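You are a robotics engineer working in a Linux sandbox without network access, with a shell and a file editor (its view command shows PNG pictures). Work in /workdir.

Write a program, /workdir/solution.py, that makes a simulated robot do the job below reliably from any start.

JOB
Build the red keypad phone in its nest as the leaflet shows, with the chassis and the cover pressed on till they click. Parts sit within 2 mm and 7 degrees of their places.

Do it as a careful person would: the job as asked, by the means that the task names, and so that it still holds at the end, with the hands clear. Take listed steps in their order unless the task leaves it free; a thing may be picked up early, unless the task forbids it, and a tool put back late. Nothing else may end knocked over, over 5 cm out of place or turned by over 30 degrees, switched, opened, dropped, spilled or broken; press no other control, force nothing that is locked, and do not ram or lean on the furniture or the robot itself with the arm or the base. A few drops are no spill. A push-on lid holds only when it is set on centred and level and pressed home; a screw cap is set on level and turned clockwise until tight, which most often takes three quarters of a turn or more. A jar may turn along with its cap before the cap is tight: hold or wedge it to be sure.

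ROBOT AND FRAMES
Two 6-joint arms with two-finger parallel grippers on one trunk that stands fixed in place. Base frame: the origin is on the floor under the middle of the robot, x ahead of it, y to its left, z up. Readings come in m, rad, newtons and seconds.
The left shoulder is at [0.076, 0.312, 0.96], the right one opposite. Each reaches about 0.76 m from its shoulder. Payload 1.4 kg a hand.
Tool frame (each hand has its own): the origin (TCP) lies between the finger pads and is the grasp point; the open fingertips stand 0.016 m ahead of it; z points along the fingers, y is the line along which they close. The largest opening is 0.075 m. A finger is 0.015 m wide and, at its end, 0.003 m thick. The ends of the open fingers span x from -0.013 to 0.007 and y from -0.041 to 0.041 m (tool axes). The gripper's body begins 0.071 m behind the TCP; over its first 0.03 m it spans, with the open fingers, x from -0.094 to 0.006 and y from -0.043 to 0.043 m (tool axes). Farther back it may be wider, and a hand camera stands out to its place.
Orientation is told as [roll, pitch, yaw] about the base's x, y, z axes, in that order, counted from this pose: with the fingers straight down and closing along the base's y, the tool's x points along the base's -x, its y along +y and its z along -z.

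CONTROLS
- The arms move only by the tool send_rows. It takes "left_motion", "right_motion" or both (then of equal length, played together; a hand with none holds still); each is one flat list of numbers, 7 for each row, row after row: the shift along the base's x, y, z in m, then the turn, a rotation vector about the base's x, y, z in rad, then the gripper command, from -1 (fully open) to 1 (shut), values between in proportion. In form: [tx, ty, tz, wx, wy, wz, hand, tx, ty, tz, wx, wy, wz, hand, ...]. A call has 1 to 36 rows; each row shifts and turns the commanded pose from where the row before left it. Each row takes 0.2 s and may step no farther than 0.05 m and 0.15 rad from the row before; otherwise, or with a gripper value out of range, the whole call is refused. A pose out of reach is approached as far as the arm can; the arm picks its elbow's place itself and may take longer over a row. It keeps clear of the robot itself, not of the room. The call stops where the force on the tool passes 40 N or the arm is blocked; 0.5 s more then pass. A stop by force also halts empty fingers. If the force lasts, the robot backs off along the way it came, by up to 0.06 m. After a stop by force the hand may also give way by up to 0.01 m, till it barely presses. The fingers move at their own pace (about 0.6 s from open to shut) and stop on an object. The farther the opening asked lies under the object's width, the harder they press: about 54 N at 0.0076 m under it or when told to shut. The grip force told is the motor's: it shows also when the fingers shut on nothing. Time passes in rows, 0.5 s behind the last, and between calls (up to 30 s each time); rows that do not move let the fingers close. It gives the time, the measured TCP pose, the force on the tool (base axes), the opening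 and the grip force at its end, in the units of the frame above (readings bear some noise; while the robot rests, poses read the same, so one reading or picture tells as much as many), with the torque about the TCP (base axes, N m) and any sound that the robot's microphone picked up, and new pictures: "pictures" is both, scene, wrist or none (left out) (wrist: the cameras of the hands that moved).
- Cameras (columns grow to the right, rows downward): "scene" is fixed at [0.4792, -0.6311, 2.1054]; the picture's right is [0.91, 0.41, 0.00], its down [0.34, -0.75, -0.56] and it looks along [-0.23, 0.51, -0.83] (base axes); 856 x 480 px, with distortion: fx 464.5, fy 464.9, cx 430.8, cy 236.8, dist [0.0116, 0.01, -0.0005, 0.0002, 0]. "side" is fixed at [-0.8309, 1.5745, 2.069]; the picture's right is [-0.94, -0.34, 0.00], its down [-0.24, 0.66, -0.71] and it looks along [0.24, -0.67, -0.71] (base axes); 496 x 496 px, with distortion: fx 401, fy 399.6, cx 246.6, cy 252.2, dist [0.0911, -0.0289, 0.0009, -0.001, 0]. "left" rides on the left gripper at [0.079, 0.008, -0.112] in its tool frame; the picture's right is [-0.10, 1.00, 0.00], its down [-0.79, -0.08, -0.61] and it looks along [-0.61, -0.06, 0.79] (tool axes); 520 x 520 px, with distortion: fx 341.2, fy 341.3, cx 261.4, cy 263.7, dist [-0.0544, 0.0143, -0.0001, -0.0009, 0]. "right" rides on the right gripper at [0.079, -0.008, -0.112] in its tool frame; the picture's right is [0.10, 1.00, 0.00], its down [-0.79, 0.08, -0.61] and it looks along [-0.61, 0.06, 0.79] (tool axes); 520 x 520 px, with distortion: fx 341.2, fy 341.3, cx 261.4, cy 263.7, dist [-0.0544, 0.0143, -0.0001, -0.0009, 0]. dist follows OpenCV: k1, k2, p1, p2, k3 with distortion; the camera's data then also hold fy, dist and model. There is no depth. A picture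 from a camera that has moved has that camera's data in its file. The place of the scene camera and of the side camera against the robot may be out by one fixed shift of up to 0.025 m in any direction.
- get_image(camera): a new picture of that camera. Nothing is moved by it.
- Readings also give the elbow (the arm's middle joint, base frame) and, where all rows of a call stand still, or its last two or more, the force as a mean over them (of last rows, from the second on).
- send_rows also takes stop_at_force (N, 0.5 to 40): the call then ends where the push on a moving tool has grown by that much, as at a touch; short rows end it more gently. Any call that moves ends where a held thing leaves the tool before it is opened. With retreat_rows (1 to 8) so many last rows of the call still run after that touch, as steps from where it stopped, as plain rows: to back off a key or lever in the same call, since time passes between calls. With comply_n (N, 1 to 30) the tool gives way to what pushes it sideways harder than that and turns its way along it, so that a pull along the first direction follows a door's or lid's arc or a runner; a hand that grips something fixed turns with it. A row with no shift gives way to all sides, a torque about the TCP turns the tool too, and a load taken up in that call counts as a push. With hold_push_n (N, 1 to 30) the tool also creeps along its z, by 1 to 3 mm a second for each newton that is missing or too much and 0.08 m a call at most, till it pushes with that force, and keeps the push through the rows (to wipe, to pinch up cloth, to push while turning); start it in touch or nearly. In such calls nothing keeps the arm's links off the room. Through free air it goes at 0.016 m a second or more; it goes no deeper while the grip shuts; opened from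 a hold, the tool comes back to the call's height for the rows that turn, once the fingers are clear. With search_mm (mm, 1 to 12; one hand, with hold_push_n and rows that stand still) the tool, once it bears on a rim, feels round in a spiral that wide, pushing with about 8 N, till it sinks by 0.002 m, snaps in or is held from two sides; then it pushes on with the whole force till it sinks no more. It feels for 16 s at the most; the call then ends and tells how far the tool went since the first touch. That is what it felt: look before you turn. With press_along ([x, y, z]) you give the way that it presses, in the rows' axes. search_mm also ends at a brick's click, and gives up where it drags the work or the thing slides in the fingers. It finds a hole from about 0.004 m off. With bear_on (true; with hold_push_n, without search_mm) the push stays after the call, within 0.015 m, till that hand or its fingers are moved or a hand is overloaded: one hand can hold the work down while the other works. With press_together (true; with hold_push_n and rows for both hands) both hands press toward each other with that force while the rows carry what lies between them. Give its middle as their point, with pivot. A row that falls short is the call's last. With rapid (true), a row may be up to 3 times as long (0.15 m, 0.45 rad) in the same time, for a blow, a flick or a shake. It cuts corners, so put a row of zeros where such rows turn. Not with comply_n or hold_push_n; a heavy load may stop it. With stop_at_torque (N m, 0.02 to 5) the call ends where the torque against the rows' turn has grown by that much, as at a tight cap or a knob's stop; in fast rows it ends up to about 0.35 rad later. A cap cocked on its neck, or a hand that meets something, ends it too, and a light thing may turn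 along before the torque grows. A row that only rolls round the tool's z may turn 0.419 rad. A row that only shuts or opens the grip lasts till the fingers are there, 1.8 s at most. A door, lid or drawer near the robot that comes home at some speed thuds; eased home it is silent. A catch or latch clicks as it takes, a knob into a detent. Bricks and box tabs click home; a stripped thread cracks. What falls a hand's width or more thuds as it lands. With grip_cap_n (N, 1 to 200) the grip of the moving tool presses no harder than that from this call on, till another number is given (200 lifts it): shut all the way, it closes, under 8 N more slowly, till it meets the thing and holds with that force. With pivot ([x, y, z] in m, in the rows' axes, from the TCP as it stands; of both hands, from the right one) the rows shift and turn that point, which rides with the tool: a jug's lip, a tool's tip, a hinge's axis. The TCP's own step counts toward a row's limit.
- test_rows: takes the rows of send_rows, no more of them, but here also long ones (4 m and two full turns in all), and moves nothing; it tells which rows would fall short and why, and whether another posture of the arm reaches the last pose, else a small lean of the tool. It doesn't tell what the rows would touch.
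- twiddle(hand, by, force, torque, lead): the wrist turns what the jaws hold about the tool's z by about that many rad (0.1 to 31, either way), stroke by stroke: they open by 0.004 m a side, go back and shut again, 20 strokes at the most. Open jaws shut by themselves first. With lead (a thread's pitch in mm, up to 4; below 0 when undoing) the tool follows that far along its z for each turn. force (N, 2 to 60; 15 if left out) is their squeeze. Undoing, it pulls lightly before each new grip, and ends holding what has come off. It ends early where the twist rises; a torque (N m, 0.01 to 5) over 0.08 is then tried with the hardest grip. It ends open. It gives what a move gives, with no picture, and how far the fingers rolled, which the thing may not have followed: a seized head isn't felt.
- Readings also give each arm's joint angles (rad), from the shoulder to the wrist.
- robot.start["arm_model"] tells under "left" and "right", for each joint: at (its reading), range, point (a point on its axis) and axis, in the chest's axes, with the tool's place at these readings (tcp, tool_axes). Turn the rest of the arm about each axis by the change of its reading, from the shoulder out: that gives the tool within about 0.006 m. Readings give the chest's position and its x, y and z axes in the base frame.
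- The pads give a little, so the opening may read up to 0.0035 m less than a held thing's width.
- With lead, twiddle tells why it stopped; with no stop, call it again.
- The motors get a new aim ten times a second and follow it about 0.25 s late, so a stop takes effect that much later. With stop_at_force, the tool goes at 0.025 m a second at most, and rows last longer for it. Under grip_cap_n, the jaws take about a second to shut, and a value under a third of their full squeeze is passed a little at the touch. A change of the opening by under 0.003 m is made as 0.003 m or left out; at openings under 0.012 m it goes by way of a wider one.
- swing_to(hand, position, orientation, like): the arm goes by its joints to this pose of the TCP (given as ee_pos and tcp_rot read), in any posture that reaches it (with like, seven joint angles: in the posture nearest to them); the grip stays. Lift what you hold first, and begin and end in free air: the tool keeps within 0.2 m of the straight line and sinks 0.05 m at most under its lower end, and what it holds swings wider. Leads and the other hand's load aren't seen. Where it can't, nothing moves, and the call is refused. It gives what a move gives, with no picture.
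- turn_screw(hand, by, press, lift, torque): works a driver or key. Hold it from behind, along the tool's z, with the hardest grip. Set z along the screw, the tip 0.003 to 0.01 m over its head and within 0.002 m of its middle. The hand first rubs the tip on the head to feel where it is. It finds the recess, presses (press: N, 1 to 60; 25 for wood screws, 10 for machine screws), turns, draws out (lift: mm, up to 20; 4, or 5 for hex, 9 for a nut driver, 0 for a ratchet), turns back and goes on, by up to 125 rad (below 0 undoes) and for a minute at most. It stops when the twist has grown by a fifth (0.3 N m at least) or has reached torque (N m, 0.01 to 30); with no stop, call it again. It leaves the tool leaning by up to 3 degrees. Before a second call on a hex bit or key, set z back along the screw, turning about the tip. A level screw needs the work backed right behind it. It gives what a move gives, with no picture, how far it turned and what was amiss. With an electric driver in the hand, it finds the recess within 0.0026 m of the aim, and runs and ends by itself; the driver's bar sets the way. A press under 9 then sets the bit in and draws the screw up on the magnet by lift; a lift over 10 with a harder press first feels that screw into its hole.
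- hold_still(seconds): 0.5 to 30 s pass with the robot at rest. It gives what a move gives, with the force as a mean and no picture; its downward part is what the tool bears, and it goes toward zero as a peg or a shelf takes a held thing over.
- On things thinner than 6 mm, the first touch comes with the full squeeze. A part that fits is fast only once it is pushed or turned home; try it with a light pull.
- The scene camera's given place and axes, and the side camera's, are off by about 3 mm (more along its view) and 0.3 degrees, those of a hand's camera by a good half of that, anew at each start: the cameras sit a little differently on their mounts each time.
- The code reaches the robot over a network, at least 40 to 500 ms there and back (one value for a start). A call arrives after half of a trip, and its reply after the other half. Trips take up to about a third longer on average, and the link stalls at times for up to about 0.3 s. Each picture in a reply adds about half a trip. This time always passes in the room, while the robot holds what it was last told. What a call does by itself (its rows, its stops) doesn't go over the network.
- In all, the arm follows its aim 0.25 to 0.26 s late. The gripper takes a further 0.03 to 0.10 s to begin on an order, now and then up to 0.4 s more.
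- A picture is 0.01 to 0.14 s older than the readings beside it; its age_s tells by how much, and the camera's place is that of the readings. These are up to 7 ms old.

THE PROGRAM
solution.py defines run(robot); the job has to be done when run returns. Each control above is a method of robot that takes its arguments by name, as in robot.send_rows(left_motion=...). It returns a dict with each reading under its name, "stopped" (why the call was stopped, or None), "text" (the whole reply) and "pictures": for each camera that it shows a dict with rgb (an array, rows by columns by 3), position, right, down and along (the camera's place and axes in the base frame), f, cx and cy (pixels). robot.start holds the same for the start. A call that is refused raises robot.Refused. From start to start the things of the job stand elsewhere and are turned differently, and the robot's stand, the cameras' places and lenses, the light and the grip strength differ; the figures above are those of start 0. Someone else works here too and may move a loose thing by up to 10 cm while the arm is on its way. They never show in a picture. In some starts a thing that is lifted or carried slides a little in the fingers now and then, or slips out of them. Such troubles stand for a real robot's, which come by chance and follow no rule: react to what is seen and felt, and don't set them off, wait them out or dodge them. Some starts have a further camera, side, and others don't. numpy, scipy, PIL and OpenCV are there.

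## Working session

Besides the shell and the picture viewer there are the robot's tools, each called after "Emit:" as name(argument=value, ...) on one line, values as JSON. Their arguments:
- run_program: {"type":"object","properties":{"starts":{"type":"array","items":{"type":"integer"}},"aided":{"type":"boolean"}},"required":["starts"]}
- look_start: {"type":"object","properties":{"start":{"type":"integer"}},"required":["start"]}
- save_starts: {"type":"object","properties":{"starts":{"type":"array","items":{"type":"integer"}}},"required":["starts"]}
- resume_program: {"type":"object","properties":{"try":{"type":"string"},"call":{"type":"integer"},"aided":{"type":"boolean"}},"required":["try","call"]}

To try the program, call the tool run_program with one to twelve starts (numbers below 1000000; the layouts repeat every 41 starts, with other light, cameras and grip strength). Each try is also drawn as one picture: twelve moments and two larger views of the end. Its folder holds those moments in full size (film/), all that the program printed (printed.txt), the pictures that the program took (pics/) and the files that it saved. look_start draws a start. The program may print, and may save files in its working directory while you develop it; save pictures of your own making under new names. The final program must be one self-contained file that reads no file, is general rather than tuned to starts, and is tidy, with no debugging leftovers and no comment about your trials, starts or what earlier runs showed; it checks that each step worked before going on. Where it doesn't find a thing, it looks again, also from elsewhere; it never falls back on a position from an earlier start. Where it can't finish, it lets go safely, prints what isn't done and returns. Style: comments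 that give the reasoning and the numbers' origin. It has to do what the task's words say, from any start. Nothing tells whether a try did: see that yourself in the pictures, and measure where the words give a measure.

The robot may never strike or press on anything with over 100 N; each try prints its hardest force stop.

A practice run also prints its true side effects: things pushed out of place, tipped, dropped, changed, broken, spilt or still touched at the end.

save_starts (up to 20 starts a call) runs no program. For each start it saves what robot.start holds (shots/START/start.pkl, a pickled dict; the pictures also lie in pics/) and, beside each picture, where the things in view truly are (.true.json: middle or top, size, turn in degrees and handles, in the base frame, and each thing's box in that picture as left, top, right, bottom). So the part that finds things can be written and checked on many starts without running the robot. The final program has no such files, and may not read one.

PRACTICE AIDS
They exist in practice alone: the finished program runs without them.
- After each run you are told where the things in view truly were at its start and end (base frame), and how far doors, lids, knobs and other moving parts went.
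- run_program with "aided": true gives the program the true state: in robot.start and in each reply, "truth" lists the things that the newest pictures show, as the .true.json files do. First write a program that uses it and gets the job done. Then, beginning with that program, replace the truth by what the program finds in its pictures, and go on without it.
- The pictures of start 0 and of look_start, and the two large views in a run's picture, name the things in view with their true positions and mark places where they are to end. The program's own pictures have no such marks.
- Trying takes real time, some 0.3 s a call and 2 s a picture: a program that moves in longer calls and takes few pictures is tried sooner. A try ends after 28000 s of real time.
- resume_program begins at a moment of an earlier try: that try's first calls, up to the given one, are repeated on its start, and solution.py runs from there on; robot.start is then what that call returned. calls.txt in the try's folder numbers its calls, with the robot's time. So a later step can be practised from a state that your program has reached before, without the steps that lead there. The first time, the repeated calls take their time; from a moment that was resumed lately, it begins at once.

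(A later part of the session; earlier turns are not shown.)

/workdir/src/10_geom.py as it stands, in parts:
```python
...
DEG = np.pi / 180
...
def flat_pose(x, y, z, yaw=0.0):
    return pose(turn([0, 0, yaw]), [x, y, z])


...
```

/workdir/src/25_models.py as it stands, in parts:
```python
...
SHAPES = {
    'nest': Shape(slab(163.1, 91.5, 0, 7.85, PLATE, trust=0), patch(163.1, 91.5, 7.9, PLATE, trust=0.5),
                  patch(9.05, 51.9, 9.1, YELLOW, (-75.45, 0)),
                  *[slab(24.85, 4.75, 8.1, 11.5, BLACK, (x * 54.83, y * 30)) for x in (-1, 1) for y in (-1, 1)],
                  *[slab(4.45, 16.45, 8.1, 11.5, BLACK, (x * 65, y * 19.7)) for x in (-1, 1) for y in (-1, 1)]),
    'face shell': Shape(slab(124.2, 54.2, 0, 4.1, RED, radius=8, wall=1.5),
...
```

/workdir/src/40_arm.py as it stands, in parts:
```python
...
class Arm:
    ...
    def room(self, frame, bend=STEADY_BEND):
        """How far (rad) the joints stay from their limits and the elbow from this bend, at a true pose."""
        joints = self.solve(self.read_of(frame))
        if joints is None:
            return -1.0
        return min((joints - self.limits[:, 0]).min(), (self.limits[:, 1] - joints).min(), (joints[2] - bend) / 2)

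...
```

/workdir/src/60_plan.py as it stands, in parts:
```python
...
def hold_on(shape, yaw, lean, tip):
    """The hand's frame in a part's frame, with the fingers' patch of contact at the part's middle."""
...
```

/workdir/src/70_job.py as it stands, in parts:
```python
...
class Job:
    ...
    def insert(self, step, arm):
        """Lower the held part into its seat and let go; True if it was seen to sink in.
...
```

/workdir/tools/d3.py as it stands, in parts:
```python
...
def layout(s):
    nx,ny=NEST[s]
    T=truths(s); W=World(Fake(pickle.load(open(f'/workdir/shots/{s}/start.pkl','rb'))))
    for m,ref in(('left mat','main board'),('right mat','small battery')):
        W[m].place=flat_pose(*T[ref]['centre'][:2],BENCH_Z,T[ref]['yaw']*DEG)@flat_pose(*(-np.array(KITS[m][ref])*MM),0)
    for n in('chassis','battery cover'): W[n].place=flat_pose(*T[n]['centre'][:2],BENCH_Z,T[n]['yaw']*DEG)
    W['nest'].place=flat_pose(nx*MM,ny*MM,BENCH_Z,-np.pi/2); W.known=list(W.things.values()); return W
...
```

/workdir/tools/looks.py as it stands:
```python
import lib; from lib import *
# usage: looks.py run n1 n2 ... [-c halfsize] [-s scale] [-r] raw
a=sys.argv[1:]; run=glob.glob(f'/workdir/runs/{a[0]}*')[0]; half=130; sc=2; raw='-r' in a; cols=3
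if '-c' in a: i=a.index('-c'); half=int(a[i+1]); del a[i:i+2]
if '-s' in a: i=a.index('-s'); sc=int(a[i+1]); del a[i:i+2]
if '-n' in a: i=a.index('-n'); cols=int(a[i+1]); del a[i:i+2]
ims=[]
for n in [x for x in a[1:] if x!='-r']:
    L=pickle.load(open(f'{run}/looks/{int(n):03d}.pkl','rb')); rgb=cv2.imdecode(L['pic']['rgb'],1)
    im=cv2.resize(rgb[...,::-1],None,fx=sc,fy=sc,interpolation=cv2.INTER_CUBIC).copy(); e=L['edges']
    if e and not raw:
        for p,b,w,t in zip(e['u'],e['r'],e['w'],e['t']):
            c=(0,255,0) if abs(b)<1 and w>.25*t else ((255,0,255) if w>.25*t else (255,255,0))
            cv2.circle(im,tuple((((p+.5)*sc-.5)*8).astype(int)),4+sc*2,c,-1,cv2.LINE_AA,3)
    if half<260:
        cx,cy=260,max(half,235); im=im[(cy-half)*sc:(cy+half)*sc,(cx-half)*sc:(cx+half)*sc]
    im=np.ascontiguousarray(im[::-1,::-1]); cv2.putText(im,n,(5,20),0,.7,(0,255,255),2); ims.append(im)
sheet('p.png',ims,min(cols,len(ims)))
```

Emit:
run_program(starts=[3,6,11,63,73,74,75,78], aided=true)

```text
start 3: the program ran to its end; ended at 178 s after 161 calls; force stops 0; side effects: none; picture: runs/046_start3/film.png
truly, at the start (base frame, m): face shell middle [0.239, 0.249, 0.755], turned -84.0 degrees; earpiece middle [0.463, 0.316, 0.752], turned -84.0 degrees; display middle [0.398, 0.309, 0.752], turned -84.0 degrees; keypad middle [0.407, 0.225, 0.752], turned -84.0 degrees; main board middle [0.325, 0.258, 0.751], turned -84.0 degrees; camera middle [0.473, -0.168, 0.753], turned -104.0 degrees; torch lamp middle [0.463, -0.211, 0.753], turned -104.0 degrees; loudspeaker middle [0.378, -0.272, 0.753], turned -104.0 degrees; vibration motor middle [0.452, -0.253, 0.753], turned -104.0 degrees; small battery middle [0.405, -0.161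, 0.753], turned -104.0 degrees; aerial middle [0.39, -0.222, 0.753], turned -104.0 degrees; test card middle [0.442, -0.296, 0.75], turned -104.0 degrees; chassis middle [0.211, -0.25, 0.749], turned -105.0 degrees; battery cover middle [0.238, 0.021, 0.744], turned 158.0 degrees; blue parts mat middle [0.341, -0.203, 0.745], turned -104.0 degrees; blue parts mat middle [0.347, 0.261, 0.745], turned -84.0 degrees
truly, at the end (base frame, m): face shell middle [0.239, 0.249, 0.755], turned -84.0 degrees; earpiece middle [0.463, 0.316, 0.752], turned -84.0 degrees; display middle [0.398, 0.309, 0.752], turned -84.0 degrees; keypad middle [0.407, 0.225, 0.752], turned -84.0 degrees; microphone middle [0.472, 0.232, 0.752], turned -84.0 degrees; main board middle [0.325, 0.258, 0.751], turned -84.0 degrees; camera middle [0.473, -0.168, 0.753], turned -104.0 degrees; loudspeaker middle [0.378, -0.272, 0.753], turned -104.0 degrees; small battery middle [0.405, -0.161, 0.753], turned -104.0 degrees; aerial middle [0.39, -0.222, 0.753], turned -104.0 degrees; test card middle [0.442, -0.296, 0.75], turned -104.0 degrees; chassis middle [0.442, -0.06, 0.746], turned 180.0 degrees; battery cover middle [0.238, 0.021, 0.744], turned 158.0 degrees; thumb nut middle [0.269, 0.494, 0.747], turned -90.0 degrees; stop sleeve middle [0.339, 0.504, 0.752], turned -90.0 degrees; thumb nut middle [0.269, 0.552, 0.747], turned -90.0 degrees
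chassis swings 1 ('right', 180, 25)
battery cover swings 0 ('right', 180, 0)

start 6: the program ran to its end; ended at 166 s after 186 calls; force stops 0; side effects: none; picture: runs/046_start6/film.png
truly, at the start (base frame, m): face shell middle [0.248, 0.152, 0.755], turned -84.0 degrees; earpiece middle [0.473, 0.217, 0.752], turned -84.0 degrees; display middle [0.407, 0.21, 0.752], turned -84.0 degrees; keypad middle [0.415, 0.126, 0.752], turned -84.0 degrees; microphone middle [0.481, 0.133, 0.752], turned -84.0 degrees; main board middle [0.334, 0.16, 0.751], turned -84.0 degrees; camera middle [0.441, -0.214, 0.753], turned -83.0 degrees; torch lamp middle [0.447, -0.258, 0.753], turned -83.0 degrees; loudspeaker middle [0.389, -0.345, 0.753], turned -83.0 degrees; vibration motor middle [0.452, -0.301, 0.753], turned -83.0 degrees; small battery middle [0.375, -0.232, 0.753], turned -83.0 degrees; aerial middle [0.383, -0.294, 0.753], turned -83.0 degrees; test card middle [0.458, -0.345, 0.75], turned -83.0 degrees; chassis middle [0.282, -0.398, 0.749], turned -156.0 degrees; battery cover middle [0.218, -0.065, 0.744], turned -81.0 degrees; blue parts mat middle [0.355, 0.163, 0.745], turned -84.0 degrees
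truly, at the end (base frame, m): face shell middle [0.248, 0.152, 0.755], turned -84.0 degrees; keypad middle [0.415, 0.126, 0.752], turned -84.0 degrees; main board middle [0.334, 0.16, 0.751], turned -84.0 degrees; torch lamp middle [0.447, -0.258, 0.753], turned -83.0 degrees; loudspeaker middle [0.389, -0.345, 0.753], turned -83.0 degrees; vibration motor middle [0.452, -0.301, 0.753], turned -83.0 degrees; small battery middle [0.375, -0.232, 0.753], turned -83.0 degrees; aerial middle [0.383, -0.294, 0.753], turned -83.0 degrees; test card middle [0.458, -0.345, 0.75], turned -83.0 degrees; chassis middle [0.282, -0.398, 0.749], turned -156.0 degrees; battery cover middle [0.256, -0.096, 0.744], turned 151.0 degrees; thumb nut middle [0.269, 0.402, 0.747], turned -90.0 degrees; stop sleeve middle [0.339, 0.406, 0.752], turned -90.0 degrees; thumb nut middle [0.269, 0.344, 0.747], turned -90.0 degrees; stop sleeve middle [0.339, 0.354, 0.752], turned -90.0 degrees; thumb nut middle [0.269, 0.46, 0.747], turned -90.0 degrees
chassis swings 0 ('right', 180, 0)
battery cover swings 1 ('right', 180, 0)

start 11: the program ran to its end; ended at 73 s after 13 calls; force stops 0; side effects: none; picture: runs/046_start11/film.png
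truly, at the start (base frame, m): face shell middle [0.246, 0.292, 0.755], turned -98.0 degrees; earpiece middle [0.479, 0.301, 0.752], turned -98.0 degrees; display middle [0.414, 0.311, 0.752], turned -98.0 degrees; keypad middle [0.402, 0.227, 0.752], turned -98.0 degrees; microphone middle [0.468, 0.218, 0.752], turned -98.0 degrees; main board middle [0.331, 0.28, 0.751], turned -98.0 degrees; camera middle [0.478, -0.152, 0.753], turned -89.0 degrees; torch lamp middle [0.479, -0.196, 0.753], turned -89.0 degrees; loudspeaker middle [0.413, -0.278, 0.753], turned -89.0 degrees; vibration motor middle [0.48, -0.24, 0.753], turned -89.0 degrees; small battery middle [0.41, -0.164, 0.753], turned -89.0 degrees; aerial middle [0.411, -0.226, 0.753], turned -89.0 degrees; test card middle [0.481, -0.284, 0.75], turned -89.0 degrees; chassis middle [0.243, -0.308, 0.749], turned -89.0 degrees; battery cover middle [0.231, 0.053, 0.744], turned 92.0 degrees; blue parts mat middle [0.359, -0.221, 0.745], turned -89.0 degrees
truly, at the end (base frame, m): face shell middle [0.246, 0.292, 0.755], turned -98.0 degrees; earpiece middle [0.479, 0.301, 0.752], turned -98.0 degrees; display middle [0.414, 0.311, 0.752], turned -98.0 degrees; keypad middle [0.402, 0.227, 0.752], turned -98.0 degrees; microphone middle [0.468, 0.218, 0.752], turned -98.0 degrees; main board middle [0.331, 0.28, 0.751], turned -98.0 degrees; loudspeaker middle [0.413, -0.278, 0.753], turned -89.0 degrees; small battery middle [0.41, -0.164, 0.753], turned -89.0 degrees; aerial middle [0.411, -0.226, 0.753], turned -89.0 degrees; test card middle [0.481, -0.284, 0.75], turned -89.0 degrees; chassis middle [0.243, -0.308, 0.749], turned -89.0 degrees; battery cover middle [0.231, 0.053, 0.744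], turned 92.0 degrees; thumb nut middle [0.269, 0.444, 0.747], turned -90.0 degrees; stop sleeve middle [0.339, 0.454, 0.752], turned -90.0 degrees; thumb nut middle [0.269, 0.502, 0.747], turned -90.0 degrees; stop sleeve middle [0.339, 0.506, 0.752], turned -90.0 degrees
chassis swings 0 ('right', 180, 0)
battery cover swings 0 ('left', 180, 0)

start 63: the program ran to its end; ended at 238 s after 398 calls; force stops 0; side effects: none; picture: runs/046_start63/film.png
truly, at the start (base frame, m): face shell middle [0.236, 0.202, 0.755], turned -95.0 degrees; display middle [0.403, 0.228, 0.752], turned -95.0 degrees; keypad middle [0.395, 0.145, 0.752], turned -95.0 degrees; microphone middle [0.461, 0.139, 0.752], turned -95.0 degrees; main board middle [0.322, 0.194, 0.751], turned -95.0 degrees; camera middle [0.496, -0.159, 0.753], turned -88.0 degrees; torch lamp middle [0.498, -0.203, 0.753], turned -88.0 degrees; loudspeaker middle [0.434, -0.286, 0.753], turned -88.0 degrees; vibration motor middle [0.5, -0.247, 0.753], turned -88.0 degrees; small battery middle [0.429, -0.172, 0.753], turned -88.0 degrees; aerial middle [0.431, -0.234, 0.753], turned -88.0 degrees; test card middle [0.502, -0.291, 0.75], turned -88.0 degrees; chassis middle [0.189, -0.112, 0.746], turned 90.0 degrees; battery cover middle [0.265, -0.274, 0.747], turned 17.0 degrees; blue parts mat middle [0.343, 0.192, 0.745], turned -95.0 degrees; blue parts mat middle [0.379, -0.231, 0.745], turned -88.0 degrees
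truly, at the end (base frame, m): face shell middle [0.236, 0.202, 0.755], turned -95.0 degrees; display middle [0.403, 0.228, 0.752], turned -95.0 degrees; keypad middle [0.395, 0.145, 0.752], turned -95.0 degrees; main board middle [0.322, 0.194, 0.751], turned -95.0 degrees; camera middle [0.498, -0.162, 0.753], turned -86.0 degrees; loudspeaker middle [0.439, -0.291, 0.753], turned -86.0 degrees; vibration motor middle [0.504, -0.25, 0.753], turned -86.0 degrees; small battery middle [0.431, -0.177, 0.753], turned -86.0 degrees; aerial middle [0.435, -0.239, 0.753], turned -86.0 degrees; test card middle [0.508, -0.294, 0.75], turned -86.0 degrees; chassis middle [0.26, -0.048, 0.746], turned 32.0 degrees; battery cover middle [0.27, -0.283, 0.747], turned 19.0 degrees; thumb nut middle [0.269, 0.394, 0.747], turned -90.0 degrees; stop sleeve middle [0.339, 0.404, 0.752], turned -90.0 degrees; thumb nut middle [0.269, 0.452, 0.747], turned -90.0 degrees; stop sleeve middle [0.339, 0.456, 0.752], turned -90.0 degrees
chassis swings 1 ('left', 0, 0)
battery cover swings 0 ('right', 0, -5)

start 73: the program ran to its end; ended at 139 s after 154 calls; force stops 0; side effects: none; picture: runs/046_start73/film.png
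truly, at the start (base frame, m): face shell middle [0.243, 0.22, 0.755], turned -102.0 degrees; earpiece middle [0.477, 0.212, 0.752], turned -102.0 degrees; display middle [0.412, 0.226, 0.752], turned -102.0 degrees; keypad middle [0.394, 0.144, 0.752], turned -102.0 degrees; microphone middle [0.459, 0.13, 0.752], turned -102.0 degrees; main board middle [0.327, 0.202, 0.751], turned -102.0 degrees; camera middle [0.486, -0.17, 0.753], turned -89.0 degrees; torch lamp middle [0.487, -0.214, 0.753], turned -89.0 degrees; loudspeaker middle [0.421, -0.295, 0.753], turned -89.0 degrees; vibration motor middle [0.488, -0.258, 0.753], turned -89.0 degrees; small battery middle [0.418, -0.181, 0.753], turned -89.0 degrees; aerial middle [0.42, -0.243, 0.753], turned -89.0 degrees; test card middle [0.489, -0.302, 0.75], turned -89.0 degrees; chassis middle [0.239, -0.12, 0.748], turned 166.0 degrees; battery cover middle [0.204, -0.317, 0.746], turned 99.0 degrees; blue parts mat middle [0.349, 0.197, 0.745], turned -102.0 degrees
truly, at the end (base frame, m): face shell middle [0.243, 0.22, 0.755], turned -102.0 degrees; earpiece middle [0.477, 0.212, 0.752], turned -102.0 degrees; display middle [0.412, 0.226, 0.752], turned -102.0 degrees; keypad middle [0.394, 0.144, 0.752], turned -102.0 degrees; microphone middle [0.459, 0.13, 0.752], turned -102.0 degrees; main board middle [0.327, 0.202, 0.751], turned -102.0 degrees; loudspeaker middle [0.421, -0.295, 0.753], turned -89.0 degrees; small battery middle [0.418, -0.181, 0.753], turned -89.0 degrees; aerial middle [0.42, -0.243, 0.753], turned -89.0 degrees; test card middle [0.489, -0.302, 0.75], turned -89.0 degrees; chassis middle [0.239, -0.12, 0.748], turned 166.0 degrees; battery cover middle [0.226, -0.317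, 0.746], turned 118.0 degrees; blue parts mat middle [0.368, -0.238, 0.745], turned -89.0 degrees; thumb nut middle [0.269, 0.394, 0.747], turned -90.0 degrees; stop sleeve middle [0.339, 0.404, 0.752], turned -90.0 degrees; stop sleeve middle [0.339, 0.456, 0.752], turned -90.0 degrees
chassis swings 0 ('right', 180, 0)
battery cover swings 1 ('right', 180, 0)
  File "solution.py", line 1469, in look
    edges = world.look(arm, root, part)
  File "solution.py", line 1199, in look
    raise Lost(root)
<run_path>.Lost: the right mat is not where it was

start 74: the program ran to its end; ended at 247 s after 118 calls; force stops 0; side effects: none; picture: runs/046_start74/film.png
truly, at the start (base frame, m): face shell middle [0.381, 0.254, 0.755], turned -98.0 degrees; display middle [0.55, 0.272, 0.752], turned -98.0 degrees; keypad middle [0.538, 0.189, 0.752], turned -98.0 degrees; microphone middle [0.603, 0.179, 0.752], turned -98.0 degrees; main board middle [0.466, 0.242, 0.751], turned -98.0 degrees; camera middle [0.584, -0.142, 0.753], turned -90.0 degrees; torch lamp middle [0.584, -0.186, 0.753], turned -90.0 degrees; loudspeaker middle [0.516, -0.266, 0.753], turned -90.0 degrees; vibration motor middle [0.584, -0.23, 0.753], turned -90.0 degrees; small battery middle [0.516, -0.152, 0.753], turned -90.0 degrees; aerial middle [0.516, -0.214, 0.753], turned -90.0 degrees; test card middle [0.584, -0.274, 0.75], turned -90.0 degrees; chassis middle [0.322, -0.283, 0.748], turned -117.0 degrees; battery cover middle [0.693, -0.3, 0.744], turned -103.0 degrees; blue parts mat middle [0.488, 0.239, 0.745], turned -98.0 degrees; blue parts mat middle [0.464, -0.208, 0.745], turned -90.0 degrees
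truly, at the end (base frame, m): face shell middle [0.381, 0.254, 0.755], turned -98.0 degrees; earpiece middle [0.615, 0.263, 0.752], turned -98.0 degrees; display middle [0.55, 0.272, 0.752], turned -98.0 degrees; keypad middle [0.538, 0.189, 0.752], turned -98.0 degrees; microphone middle [0.603, 0.179, 0.752], turned -98.0 degrees; main board middle [0.466, 0.242, 0.751], turned -98.0 degrees; loudspeaker middle [0.505, -0.261, 0.753], turned -90.0 degrees; small battery middle [0.506, -0.148, 0.753], turned -91.0 degrees; test card middle [0.573, -0.269, 0.75], turned -90.0 degrees; chassis middle [0.311, -0.278, 0.748], turned -117.0 degrees; battery cover middle [0.639, -0.284, 0.744], turned -119.0 degrees; thumb nut middle [0.369, 0.444, 0.747], turned -90.0 degrees; thumb nut middle [0.369, 0.502, 0.747], turned -90.0 degrees; stop sleeve middle [0.439, 0.454, 0.752], turned -90.0 degrees; thumb nut middle [0.369, 0.56, 0.747], turned -90.0 degrees; stop sleeve middle [0.439, 0.506, 0.752], turned -90.0 degrees
chassis swings 0 ('right', 180, 20)
battery cover swings 3 None

start 75: the program ran to its end; ended at 239 s after 540 calls; force stops 0; side effects: none; picture: runs/046_start75/film.png
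truly, at the start (base frame, m): face shell middle [0.261, 0.24, 0.755], turned -96.0 degrees; earpiece middle [0.494, 0.258, 0.752], turned -96.0 degrees; display middle [0.428, 0.265, 0.752], turned -96.0 degrees; keypad middle [0.42, 0.181, 0.752], turned -96.0 degrees; microphone middle [0.485, 0.174, 0.752], turned -96.0 degrees; main board middle [0.346, 0.231, 0.751], turned -96.0 degrees; camera middle [0.475, -0.131, 0.753], turned -88.0 degrees; torch lamp middle [0.476, -0.175, 0.753], turned -88.0 degrees; loudspeaker middle [0.411, -0.257, 0.753], turned -88.0 degrees; vibration motor middle [0.478, -0.219, 0.753], turned -88.0 degrees; small battery middle [0.408, -0.143, 0.753], turned -88.0 degrees; aerial middle [0.409, -0.205, 0.753], turned -88.0 degrees; test card middle [0.479, -0.263, 0.75], turned -88.0 degrees; chassis middle [0.371, -0.333, 0.747], turned 151.0 degrees; battery cover middle [0.186, -0.063, 0.746], turned -84.0 degrees; blue parts mat middle [0.357, -0.2, 0.745], turned -88.0 degrees
truly, at the end (base frame, m): face shell middle [0.261, 0.24, 0.755], turned -96.0 degrees; earpiece middle [0.494, 0.258, 0.752], turned -96.0 degrees; display middle [0.428, 0.265, 0.752], turned -96.0 degrees; keypad middle [0.42, 0.181, 0.752], turned -96.0 degrees; microphone middle [0.485, 0.174, 0.752], turned -96.0 degrees; main board middle [0.346, 0.231, 0.751], turned -96.0 degrees; camera middle [0.475, -0.131, 0.753], turned -88.0 degrees; torch lamp middle [0.476, -0.175, 0.753], turned -88.0 degrees; loudspeaker middle [0.411, -0.257, 0.753], turned -88.0 degrees; vibration motor middle [0.478, -0.219, 0.753], turned -88.0 degrees; small battery middle [0.408, -0.143, 0.753], turned -88.0 degrees; aerial middle [0.409, -0.205,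 0.753], turned -88.0 degrees; test card middle [0.479, -0.263, 0.75], turned -88.0 degrees; chassis middle [0.371, -0.333, 0.747], turned 151.0 degrees; battery cover middle [0.258, 0.014, 0.744], turned 151.0 degrees; thumb nut middle [0.269, 0.444, 0.747], turned -90.0 degrees
chassis swings 0 ('right', 180, 0)
battery cover swings 2 ('right', 180, 0)

start 78: the program ran to its end; ended at 243 s after 145 calls; force stops 0; side effects: none; picture: runs/046_start78/film.png
truly, at the start (base frame, m): face shell middle [0.334, 0.16, 0.755], turned -89.0 degrees; display middle [0.497, 0.206, 0.752], turned -89.0 degrees; keypad middle [0.499, 0.122, 0.752], turned -89.0 degrees; main board middle [0.42, 0.162, 0.751], turned -89.0 degrees; camera middle [0.598, -0.275, 0.753], turned -85.0 degrees; loudspeaker middle [0.541, -0.404, 0.753], turned -85.0 degrees; vibration motor middle [0.605, -0.363, 0.753], turned -85.0 degrees; small battery middle [0.531, -0.291, 0.753], turned -85.0 degrees; aerial middle [0.536, -0.353, 0.753], turned -85.0 degrees; test card middle [0.609, -0.406, 0.75], turned -85.0 degrees; chassis middle [0.396, -0.298, 0.749], turned -38.0 degrees; battery cover middle [0.588, -0.16, 0.744], turned 116.0 degrees; thumb nut middle [0.369, 0.402, 0.747], turned -90.0 degrees; thumb nut middle [0.369, 0.46, 0.747], turned -90.0 degrees; thumb nut middle [0.369, 0.344, 0.747], turned -90.0 degrees; thumb nut middle [0.369, 0.518, 0.747], turned -90.0 degrees
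truly, at the end (base frame, m): face shell middle [0.334, 0.16, 0.755], turned -89.0 degrees; earpiece middle [0.563, 0.208, 0.752], turned -89.0 degrees; display middle [0.497, 0.206, 0.752], turned -89.0 degrees; keypad middle [0.499, 0.122, 0.752], turned -89.0 degrees; main board middle [0.42, 0.162, 0.751], turned -89.0 degrees; camera middle [0.598, -0.275, 0.753], turned -85.0 degrees; loudspeaker middle [0.541, -0.404, 0.753], turned -85.0 degrees; small battery middle [0.531, -0.291, 0.753], turned -85.0 degrees; aerial middle [0.536, -0.353, 0.753], turned -85.0 degrees; test card middle [0.609, -0.406, 0.75], turned -85.0 degrees; chassis middle [0.396, -0.298, 0.749], turned -38.0 degrees; battery cover middle [0.56, -0.166, 0.744], turned 77.0 degrees; blue parts mat middle [0.484, -0.351, 0.745], turned -85.0 degrees; thumb nut middle [0.369, 0.402, 0.747], turned -90.0 degrees; thumb nut middle [0.369, 0.344, 0.747], turned -90.0 degrees; thumb nut middle [0.369, 0.46, 0.747], turned -90.0 degrees
chassis swings 0 ('right', 0, -5)
battery cover swings 1 ('right', 180, -5)
    job.pick(step, grip, exact=stage is None)
    ~~~~~~~~^^^^^^^^^^^^^^^^^^^^^^^^^^^^^^^^^
  File "solution.py", line 1523, in pick
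    raise Trouble(f'the fingers get no hold on the {part.name}')
<run_path>.Trouble: the fingers get no hold on the battery cover
```

```bash
cd /workdir; for s in 73 74 78 75; do echo == $s; grep -v -E "make out|  at " runs/046_start$s/log.txt | cut -c1-190 | tail -34; done
```

```text
== 73
[8|6|29] === step 0 face shell
[9|6|29] plan chassis [ 237.2 -118.0] 166.30 ('right', 180, 0) None 20.57
[55|6|29] plan battery cover [ 202.6 -316.3] 98.73 None None 41.62
[132|6|78] swing right [ 167.8 -368.7  764.6] [ 238.3 -355.6  764.6] [ 0.0 10.0  0.0] [ 219.7 -305.9] 143.73 T[204 -317 0 y99 t3]
[151|9|129]    weak look battery cover None
[151|9|129] swung [ 226.0 -320.2  742.9] 118.18 T[226 -317 0 y118 t3]
[152|9|129] plan battery cover [ 226.0 -320.2] 118.18 ('right', 180, 0) None 2.06
[153|10|135] pick  [-7.1 -0.0 32.3] (1 96) 0.88
[154|11|139]    weak look right mat None
== 74
[7|6|27] === step 0 face shell
[8|6|27] plan chassis [ 319.1 -283.1] -118.62 ('right', 180, 20) None 29.64
[8|6|27] plan battery cover [ 690.5 -306.1] -103.74 None None 2.22
[13|6|63] swing right [ 715.2 -339.5  761.9] [ 645.4 -319.6  762.0] [  0.0 -45.0   0.0] [ 659.9 -283.7] -148.74 T[693 -300 0 y-103 t0]
[35|9|109]    weak look battery cover None
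[35|9|109] swung [ 651.2 -287.4  739.6] -119.74 T[652 -283 0 y-119 t0]
[35|9|109] plan battery cover [ 651.2 -287.4] -119.74 None None 1.49
[42|9|116] swing right [ 691.6 -285.2  760.4] [ 627.3 -251.5  760.6] [  0.0 -40.0   0.0] [ 613.6 -282.6] -74.74 T[652 -283 0 y-119 t0]
[61|12|155]    weak look battery cover None
[61|12|155] swung [ 639.7 -278.8  739.7] -90.97 T[639 -275 0 y-90 t0]
[61|12|155] plan battery cover [ 639.7 -278.8] -90.97 None None 1.28
[69|12|161] swing right [ 672.1 -326.6  760.8] [ 600.4 -323.1  760.9] [  0.0 -40.0   0.0] [ 621.4 -270.9] -135.97 T[639 -275 0 y-90 t0]
[89|15|198]    weak look battery cover None
[89|15|198] swung [ 643.8 -283.3  739.7] -102.71 T[641 -280 0 y-102 t0]
[89|15|198] plan battery cover [ 643.8 -283.3] -102.71 None None 1.28
[97|15|204] swing right [ 665.7 -337.9  760.7] [ 596.2 -319.9  760.9] [  0.0 -40.0   0.0] [ 627.5 -271.8] -147.71 T[641 -280 0 y-102 t0]
[117|18|242]    weak look battery cover None
[117|18|242] swung [ 648.5 -292.6  740.0] -119.84 T[639 -284 0 y-119 t0]
== 78
[7|6|30] === step 0 face shell
[8|6|30] plan chassis [ 395.5 -297.3] -38.43 ('right', 0, -5) None 18.05
[8|6|30] plan battery cover [ 589.0 -161.3] 115.21 None None 6.74
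[18|6|66] swing right [ 641.4 -187.3  763.1] [ 575.6 -215.7  763.1] [  0.0 -30.0   0.0] [ 569.0 -162.2] 70.21 T[588 -160 0 y116 t0]
[40|8|109]    weak look nest None
[40|9|109]    weak look battery cover None
[40|9|109] swung [ 562.4 -165.1  740.1] 77.22 T[559 -165 0 y77 t0]
[41|9|109] plan battery cover [ 562.4 -165.1] 77.22 ('right', 180, -5) None 5.23
[42|10|120] pick  [ 3.2  3.9 29.8] (0.99 95) 0.81
[43|11|122] pick  [-1.6  0.7  7.9] (0.95 97) 0.79
[85|12|171] pick  [-1.8  0.4  6.6] (0.97 99) 0.80
[115|13|208] pick  [-0.4 -1.2  6.1] (0.96 97) 0.80
[145|14|243] pick  [ 0.2 -0.2  6.3] (0.94 95) 0.79
== 75
[8|6|28] === step 0 face shell
[9|6|28] plan chassis [ 365.7 -327.8] 150.17 ('right', 180, 0) None 20.69
[61|6|63] plan battery cover [183.8 -55.3] -84.62 None None 36.37
[336|6|63] swing left [161.9 -82.4 764.2] [221.8 -74.1 764.2] [ 0.0 30.0  0.0] [217.3 -37.5] -39.62 T[186 -63 0 y-84 t2]
[338|7|112]    reply: left hand out of reach, approached as far as the arm can: row 8 (row 8: the arm would meet the robot's body; short by 0.003 m and 0.0 rad)
[358|9|135]    weak look battery cover None
[358|9|135] swung [212.2 -50.2 741.8] -95.95 T[209 -59 0 y-95 t1]
[410|9|142] plan battery cover [212.2 -50.2] -95.95 None None 27.74
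[497|9|142] swing left [175.9 -21.4 762.9] [247.8 -31.6 762.8] [0.0 0.0 0.0] [245.6 -68.2] -140.95 T[209 -59 0 y-95 t1]
[516|12|191]    weak look battery cover None
[516|12|191] swung [255.0 -69.8 741.9] -139.71 T[252 -77 0 y-139 t2]
[518|12|197] plan battery cover [255.0 -69.8] -139.71 ('right', 180, 0) None 8.30
[519|13|202] pick  [  0.2 -17.5  24.6] (0.94 87) 0.73
[520|14|205] pick  [-2.9 -0.5 11.1] (0.97 105) 0.74
[531|15|217] pick  [ 0.9  1.1 -0.4] (0.92 103) 0.74
[532|16|219] held  [-0.4  0.0  1.0  0.4 -0.0  0.1] slant 0 (0.96 96) opening -0.40 21.00 T[251 -76 1 y-138 t2]
[534|17|226] stage [ 0.1 -1.8 -0.8  0.0  0.0 -0.2] T[258 10 16 y151 t1]
[535|17|227] stage [ 0.1 -1.8 -0.9  0.0  0.0 -0.2] T[258 10 16 y151 t1]
[539|17|232] unloaded T[258 14 0 y151 t0]
```

```bash
cd /workdir; for s in 74 73 63; do echo == $s; grep -E "  at |swing|swung" runs/046_start$s/log.txt | cut -c1-100 | sed 's/^\[[0-9|]*\] *//' | paste - - - | head -24; done; python tools/looks.py 046_start74 7 8 10 11 13 14 -c 260 -s 1
```

```text
== 74
swing right [ 715.2 -339.5  761.9] [ 645.4 -319.6  762.0] [  0.0 -45.0   0.0] [ 659.9 -283	at  [ 1.1 -1.4 -0.1] [-0.7 -0.6 -3.9]	at  [0.5 0.6 1.7] [ 0.7 -0.0 -1.2]
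at  [-1.6 -1.4 -1.3] [0.9 0.5 5.7]	at  [-3.2  0.7  3.4] [-2.2  1.0  2.2]	at  [-0.9 -1.6  3.8] [-3.4  0.6 -1.6]
at  [-0.3 -0.1  0.4] [-3.7  2.1 -1.9]	at  [-1.3 -0.4  0.9] [-4.9  2.3 -2.8]	at  [-1.0  0.3  0.0] [-5.9  2.3 -2.0]
at  [ 0.5 -0.0  0.4] [-5.5  2.2 -2.5]	at  [-0.7 -0.0 -0.0] [-6.2  2.8 -1.9]	at  [ 1.4 -1.7 -0.9] [-4.9  4.3 -1.1]
at  [-1.7 -2.8  1.7] [-6.6  7.0 -2.8]	at  [-0.4  4.1  3.8] [-7.0  2.8 -5.8]	at  [ 0.1 -0.3  3.8] [-7.9  1.6 -6.4]
swung [ 651.2 -287.4  739.6] -119.74 T[652 -283 0 y-119 t0]	swing right [ 691.6 -285.2  760.4] [ 627.3 -251.5  760.6] [  0.0 -40.0   0.0] [ 613.6 -28	at  [0.3 0.1 0.8] [-0.9 -1.0 -4.7]
at  [0.3 0.1 1.7] [ 1.0 -0.8  0.9]	at  [ 0.0  0.8 -0.3] [1.8 1.9 4.3]	at  [-4.0 -0.7  2.6] [-2.4  2.6  1.7]
at  [-2.8  0.2  3.8] [-5.3  2.4 -2.1]	at  [-1.0  0.3  4.7] [-7.6  1.9 -7.3]	at  [-2.2 -0.8  3.8] [-8.6  2.7 -5.1]
at  [-0.8  0.6  4.4] [-8.9  2.2 -6.3]	at  [-1.1 -0.3  5.3] [-9.1  2.3 -7.2]	at  [-1.0 -0.7  5.1] [-8.9  2.9 -7.1]
at  [-0.8  0.3  5.3] [-8.8  3.4 -7.2]	at  [-2.1  0.5  5.4] [-9.9  1.9 -7.4]	at  [-2.3  0.2  5.7] [-10.3   1.9  -7.6]
at  [-1.4 -0.6  5.2] [-9.3  2.0 -7.2]	swung [ 639.7 -278.8  739.7] -90.97 T[639 -275 0 y-90 t0]	swing right [ 672.1 -326.6  760.8] [ 600.4 -323.1  760.9] [  0.0 -40.0   0.0] [ 621.4 -2
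at  [-1.0 -0.8  2.0] [-2.4 -0.8 -5.9]	at  [1.5 1.3 1.2] [ 0.3 -1.5  3.5]	at  [-0.3 -2.3 -1.1] [ 1.3 -1.5  5.4]
at  [-5.1 -0.9  4.5] [-4.0 -0.1  0.8]	at  [-3.3 -0.2  6.3] [-8.7 -0.2 -6.2]	at  [-2.3  1.1  5.9] [-10.3  -1.5  -7.6]
at  [-2.1 -0.4  5.9] [-8.9 -1.0 -7.1]	at  [-2.1 -0.4  5.4] [-10.0  -0.8  -7.4]	at  [-2.0  0.0  5.8] [-9.9  0.2 -7.8]
at  [-2.3  0.2  5.4] [-10.3   0.5  -7.3]	at  [-2.9 -0.2  5.8] [-10.8   1.4  -7.7]	at  [-2.3 -0.0  5.6] [-10.2   2.8  -7.5]
at  [-1.9 -0.3  5.4] [-9.8  3.3 -7.4]	at  [-1.4 -0.9  5.0] [-9.4  4.2 -7.0]	swung [ 643.8 -283.3  739.7] -102.71 T[641 -280 0 y-102 t0]
swing right [ 665.7 -337.9  760.7] [ 596.2 -319.9  760.9] [  0.0 -40.0   0.0] [ 627.5 -2	at  [-0.5 -0.5  2.6] [-2.2  1.4 -5.8]	at  [-0.7  0.6  4.3] [-0.8  1.7 -1.4]
at  [ 0.1  0.2 -1.0] [-0.2  1.5  2.1]	at  [-7.1 -1.8  6.7] [-7.5  3.0 -4.6]	at  [ 0.1 -3.7  2.6] [-9.1  7.3 -5.1]
at  [-3.5  0.4  5.7] [-10.0   8.3  -6.8]	at  [-2.9  1.3  6.6] [-11.0   4.2  -8.4]	at  [-2.8  1.5  6.0] [-10.7   2.6  -7.7]
at  [-2.2 -0.0  5.8] [-10.1   2.7  -7.8]	at  [-1.4  0.1  5.6] [-9.3  4.3 -7.6]	at  [-1.3 -0.6  5.7] [-9.3  4.9 -7.6]
at  [-2.8 -1.5  5.4] [-10.8   6.6  -7.4]	at  [-2.7  0.6  5.9] [-10.7   6.6  -7.8]	at  [-2.3  0.7  5.5] [-10.3   5.8  -7.4]
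swung [ 648.5 -292.6  740.0] -119.84 T[639 -284 0 y-119 t0]		
== 73
swing right [ 167.8 -368.7  764.6] [ 238.3 -355.6  764.6] [ 0.0 10.0  0.0] [ 219.7 -305.9	at  [ 0.1 -0.0  2.0] [-2.2  0.5 -3.0]	at  [ 1.1 -0.0  0.8] [ 1.8 -0.5 -2.5]
at  [-2.2 -0.8  1.1] [-1.0  1.7 -2.6]	at  [2.1 0.9 0.7] [ 1.1  0.8 -2.9]	at  [-0.1 -0.4  0.5] [ 1.1  1.2 -2.6]
at  [ 1.4 -0.3  0.7] [ 2.4  1.5 -2.7]	at  [-1.8 -0.3  0.6] [ 0.6  1.7 -2.7]	at  [0.0 0.1 0.3] [ 0.7  1.6 -2.4]
at  [-0.6  0.9  1.0] [ 0.2  1.0 -3.1]	at  [ 1.8 -0.3  1.4] [ 2.0  1.4 -3.5]	at  [ 1.1 -0.3  1.1] [ 3.3  1.7 -3.2]
at  [-0.9 -0.9  1.5] [ 2.3  2.7 -3.4]	at  [0.6 0.1 1.6] [ 2.9  2.6 -3.6]	at  [0.6 0.9 2.1] [ 3.5  1.7 -4.2]
swung [ 226.0 -320.2  742.9] 118.18 T[226 -317 0 y118 t3]		
== 63
swing left [162.8 -80.6 762.3] [223.3 -84.4 762.3] [ 0.0 30.0  0.0] [ 221.4 -121.1] 43.96	at  [ 2.7 -0.0  4.4] [-1.6 -4.3 -6.7]	at  [0.3 0.3 4.6] [ 2.3 -3.4 -5.8]
at  [2.3 0.3 4.6] [ 5.5 -3.6 -6.8]	at  [ 0.6 -1.3  4.6] [ 6.9 -3.4 -3.4]	at  [-0.0 -0.8  4.1] [ 6.4 -1.4 -9.2]
at  [-0.1  0.9  4.5] [ 6.5 -2.2 -5.3]	at  [0.0 2.0 4.2] [ 6.7 -4.2 -6.3]	at  [-0.6 -0.2  4.5] [ 5.7 -4.5 -6.0]
at  [1.0 0.9 4.1] [ 7.5 -4.9 -6.6]	at  [-1.5 -0.3  3.8] [ 6.1 -4.6 -5.8]	at  [1.2 0.9 4.0] [ 6.9 -6.0 -5.5]
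at  [-0.4  1.3  3.6] [ 7.3 -6.7 -6.1]	at  [0.2 1.8 3.3] [ 7.6 -8.7 -5.2]	at  [-3.2 -0.2  2.7] [ 4.3 -8.0 -4.5]
swung [ 239.6 -103.0  739.6] 24.21 T[239 -119 0 y27 t0]		
```

View /workdir/view/p.png

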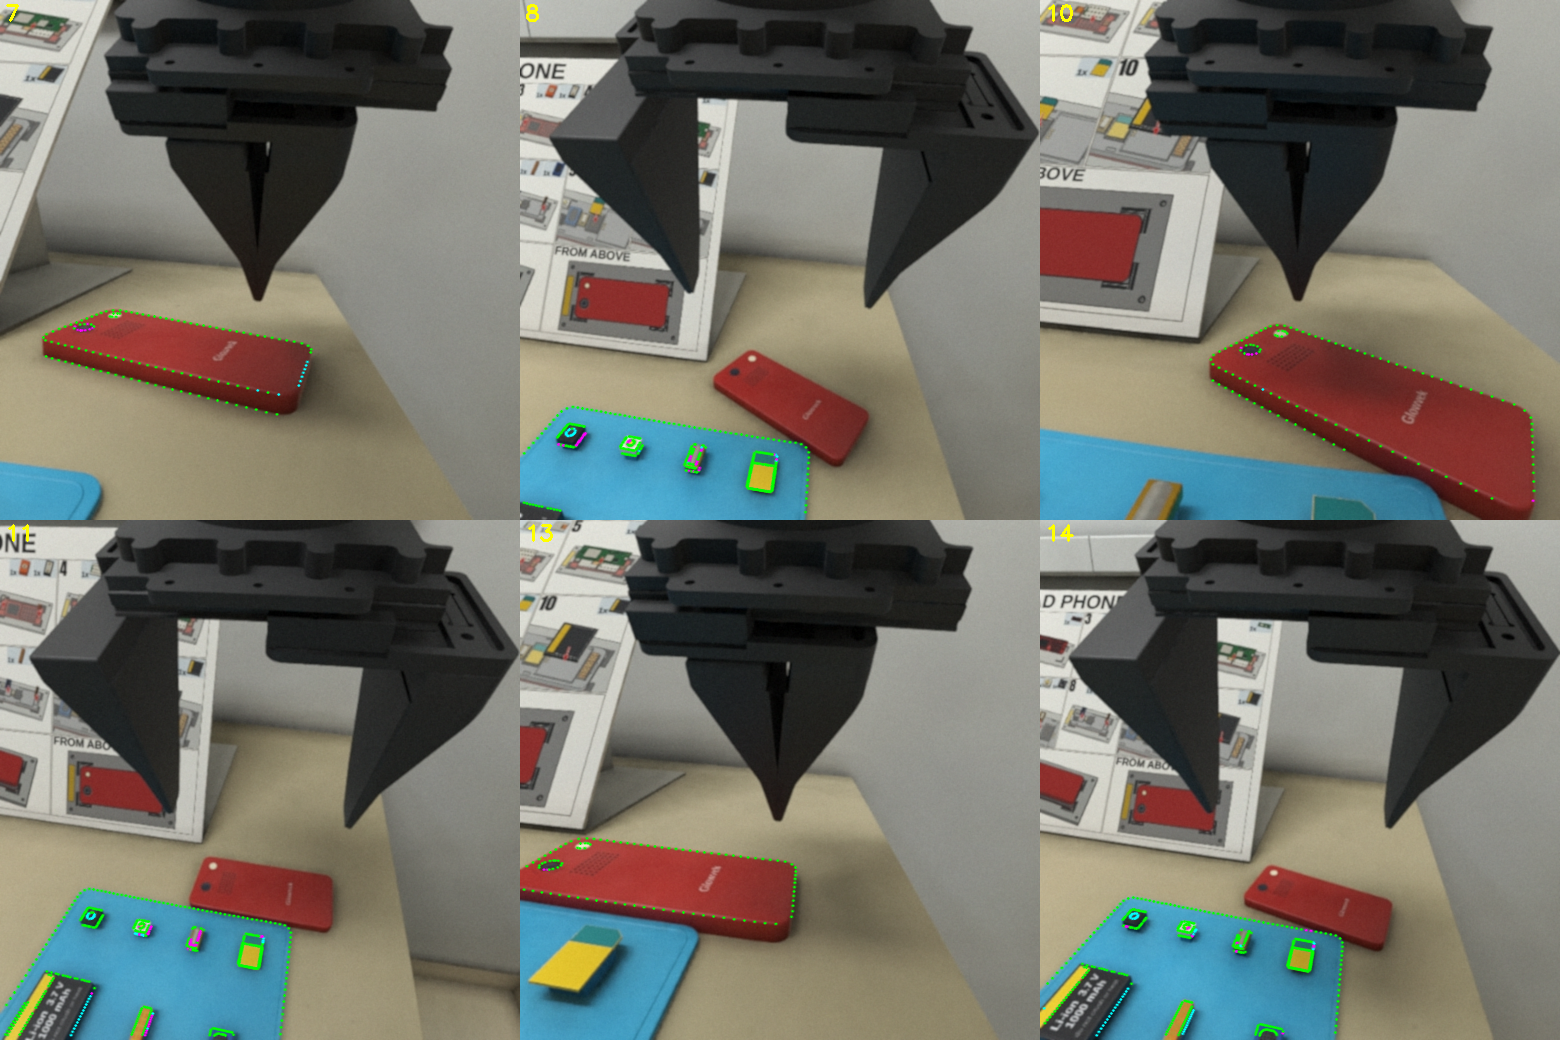

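```bash
cd /workdir; cat > /tmp/q.py <<'EOF'
import sys; sys.path.insert(0,'/workdir/tools')
from d3 import *
W=layout(33); arm=W.arms['right']; sh=SHAPES['battery cover']
for bend,need in ((0.7,0.07),(0.4,0.05)):
  print('bend',bend)
  for lean in (30,40,45,50,55):
    o=[]
    for psi in (0,20,30,40,50,60,70,80,90):
        h=hold_on(sh,0,lean*DEG,0.0018); xs=[x for x in np.arange(.5,.8,.004) if arm.room(flat_pose(x,-.312,.74,psi*DEG)@h,bend)>need]
        o.append(round(max(xs)*1000-76) if xs else 0)
    cam=(h@arm.camera.place)[:3,3]*1000
    print(lean,o,'cam',cam)
EOF
python /tmp/q.py
```

```text
bend 0.7
30 [580, 576, 568, 560, 548, 532, 516, 500, 484] cam [-130.41   -6.92   77.57]
40 [624, 612, 604, 588, 572, 552, 524, 500, 476] cam [-139.93   -6.92   54.2 ]
45 [640, 632, 620, 604, 584, 556, 528, 500, 468] cam [-143.23   -6.92   41.87]
50 [660, 648, 636, 616, 596, 564, 532, 496, 460] cam [-145.43   -6.92   29.23]
55 [676, 664, 648, 632, 604, 572, 532, 492, 0] cam [-146.47   -6.92   16.39]
bend 0.4
30 [600, 596, 588, 580, 568, 552, 536, 520, 504] cam [-130.41   -6.92   77.57]
40 [640, 632, 624, 608, 592, 568, 544, 520, 496] cam [-139.93   -6.92   54.2 ]
45 [660, 652, 640, 624, 604, 576, 548, 516, 488] cam [-143.23   -6.92   41.87]
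50 [676, 668, 656, 636, 612, 584, 552, 516, 480] cam [-145.43   -6.92   29.23]
55 [692, 680, 668, 648, 624, 592, 552, 512, 0] cam [-146.47   -6.92   16.39]
```

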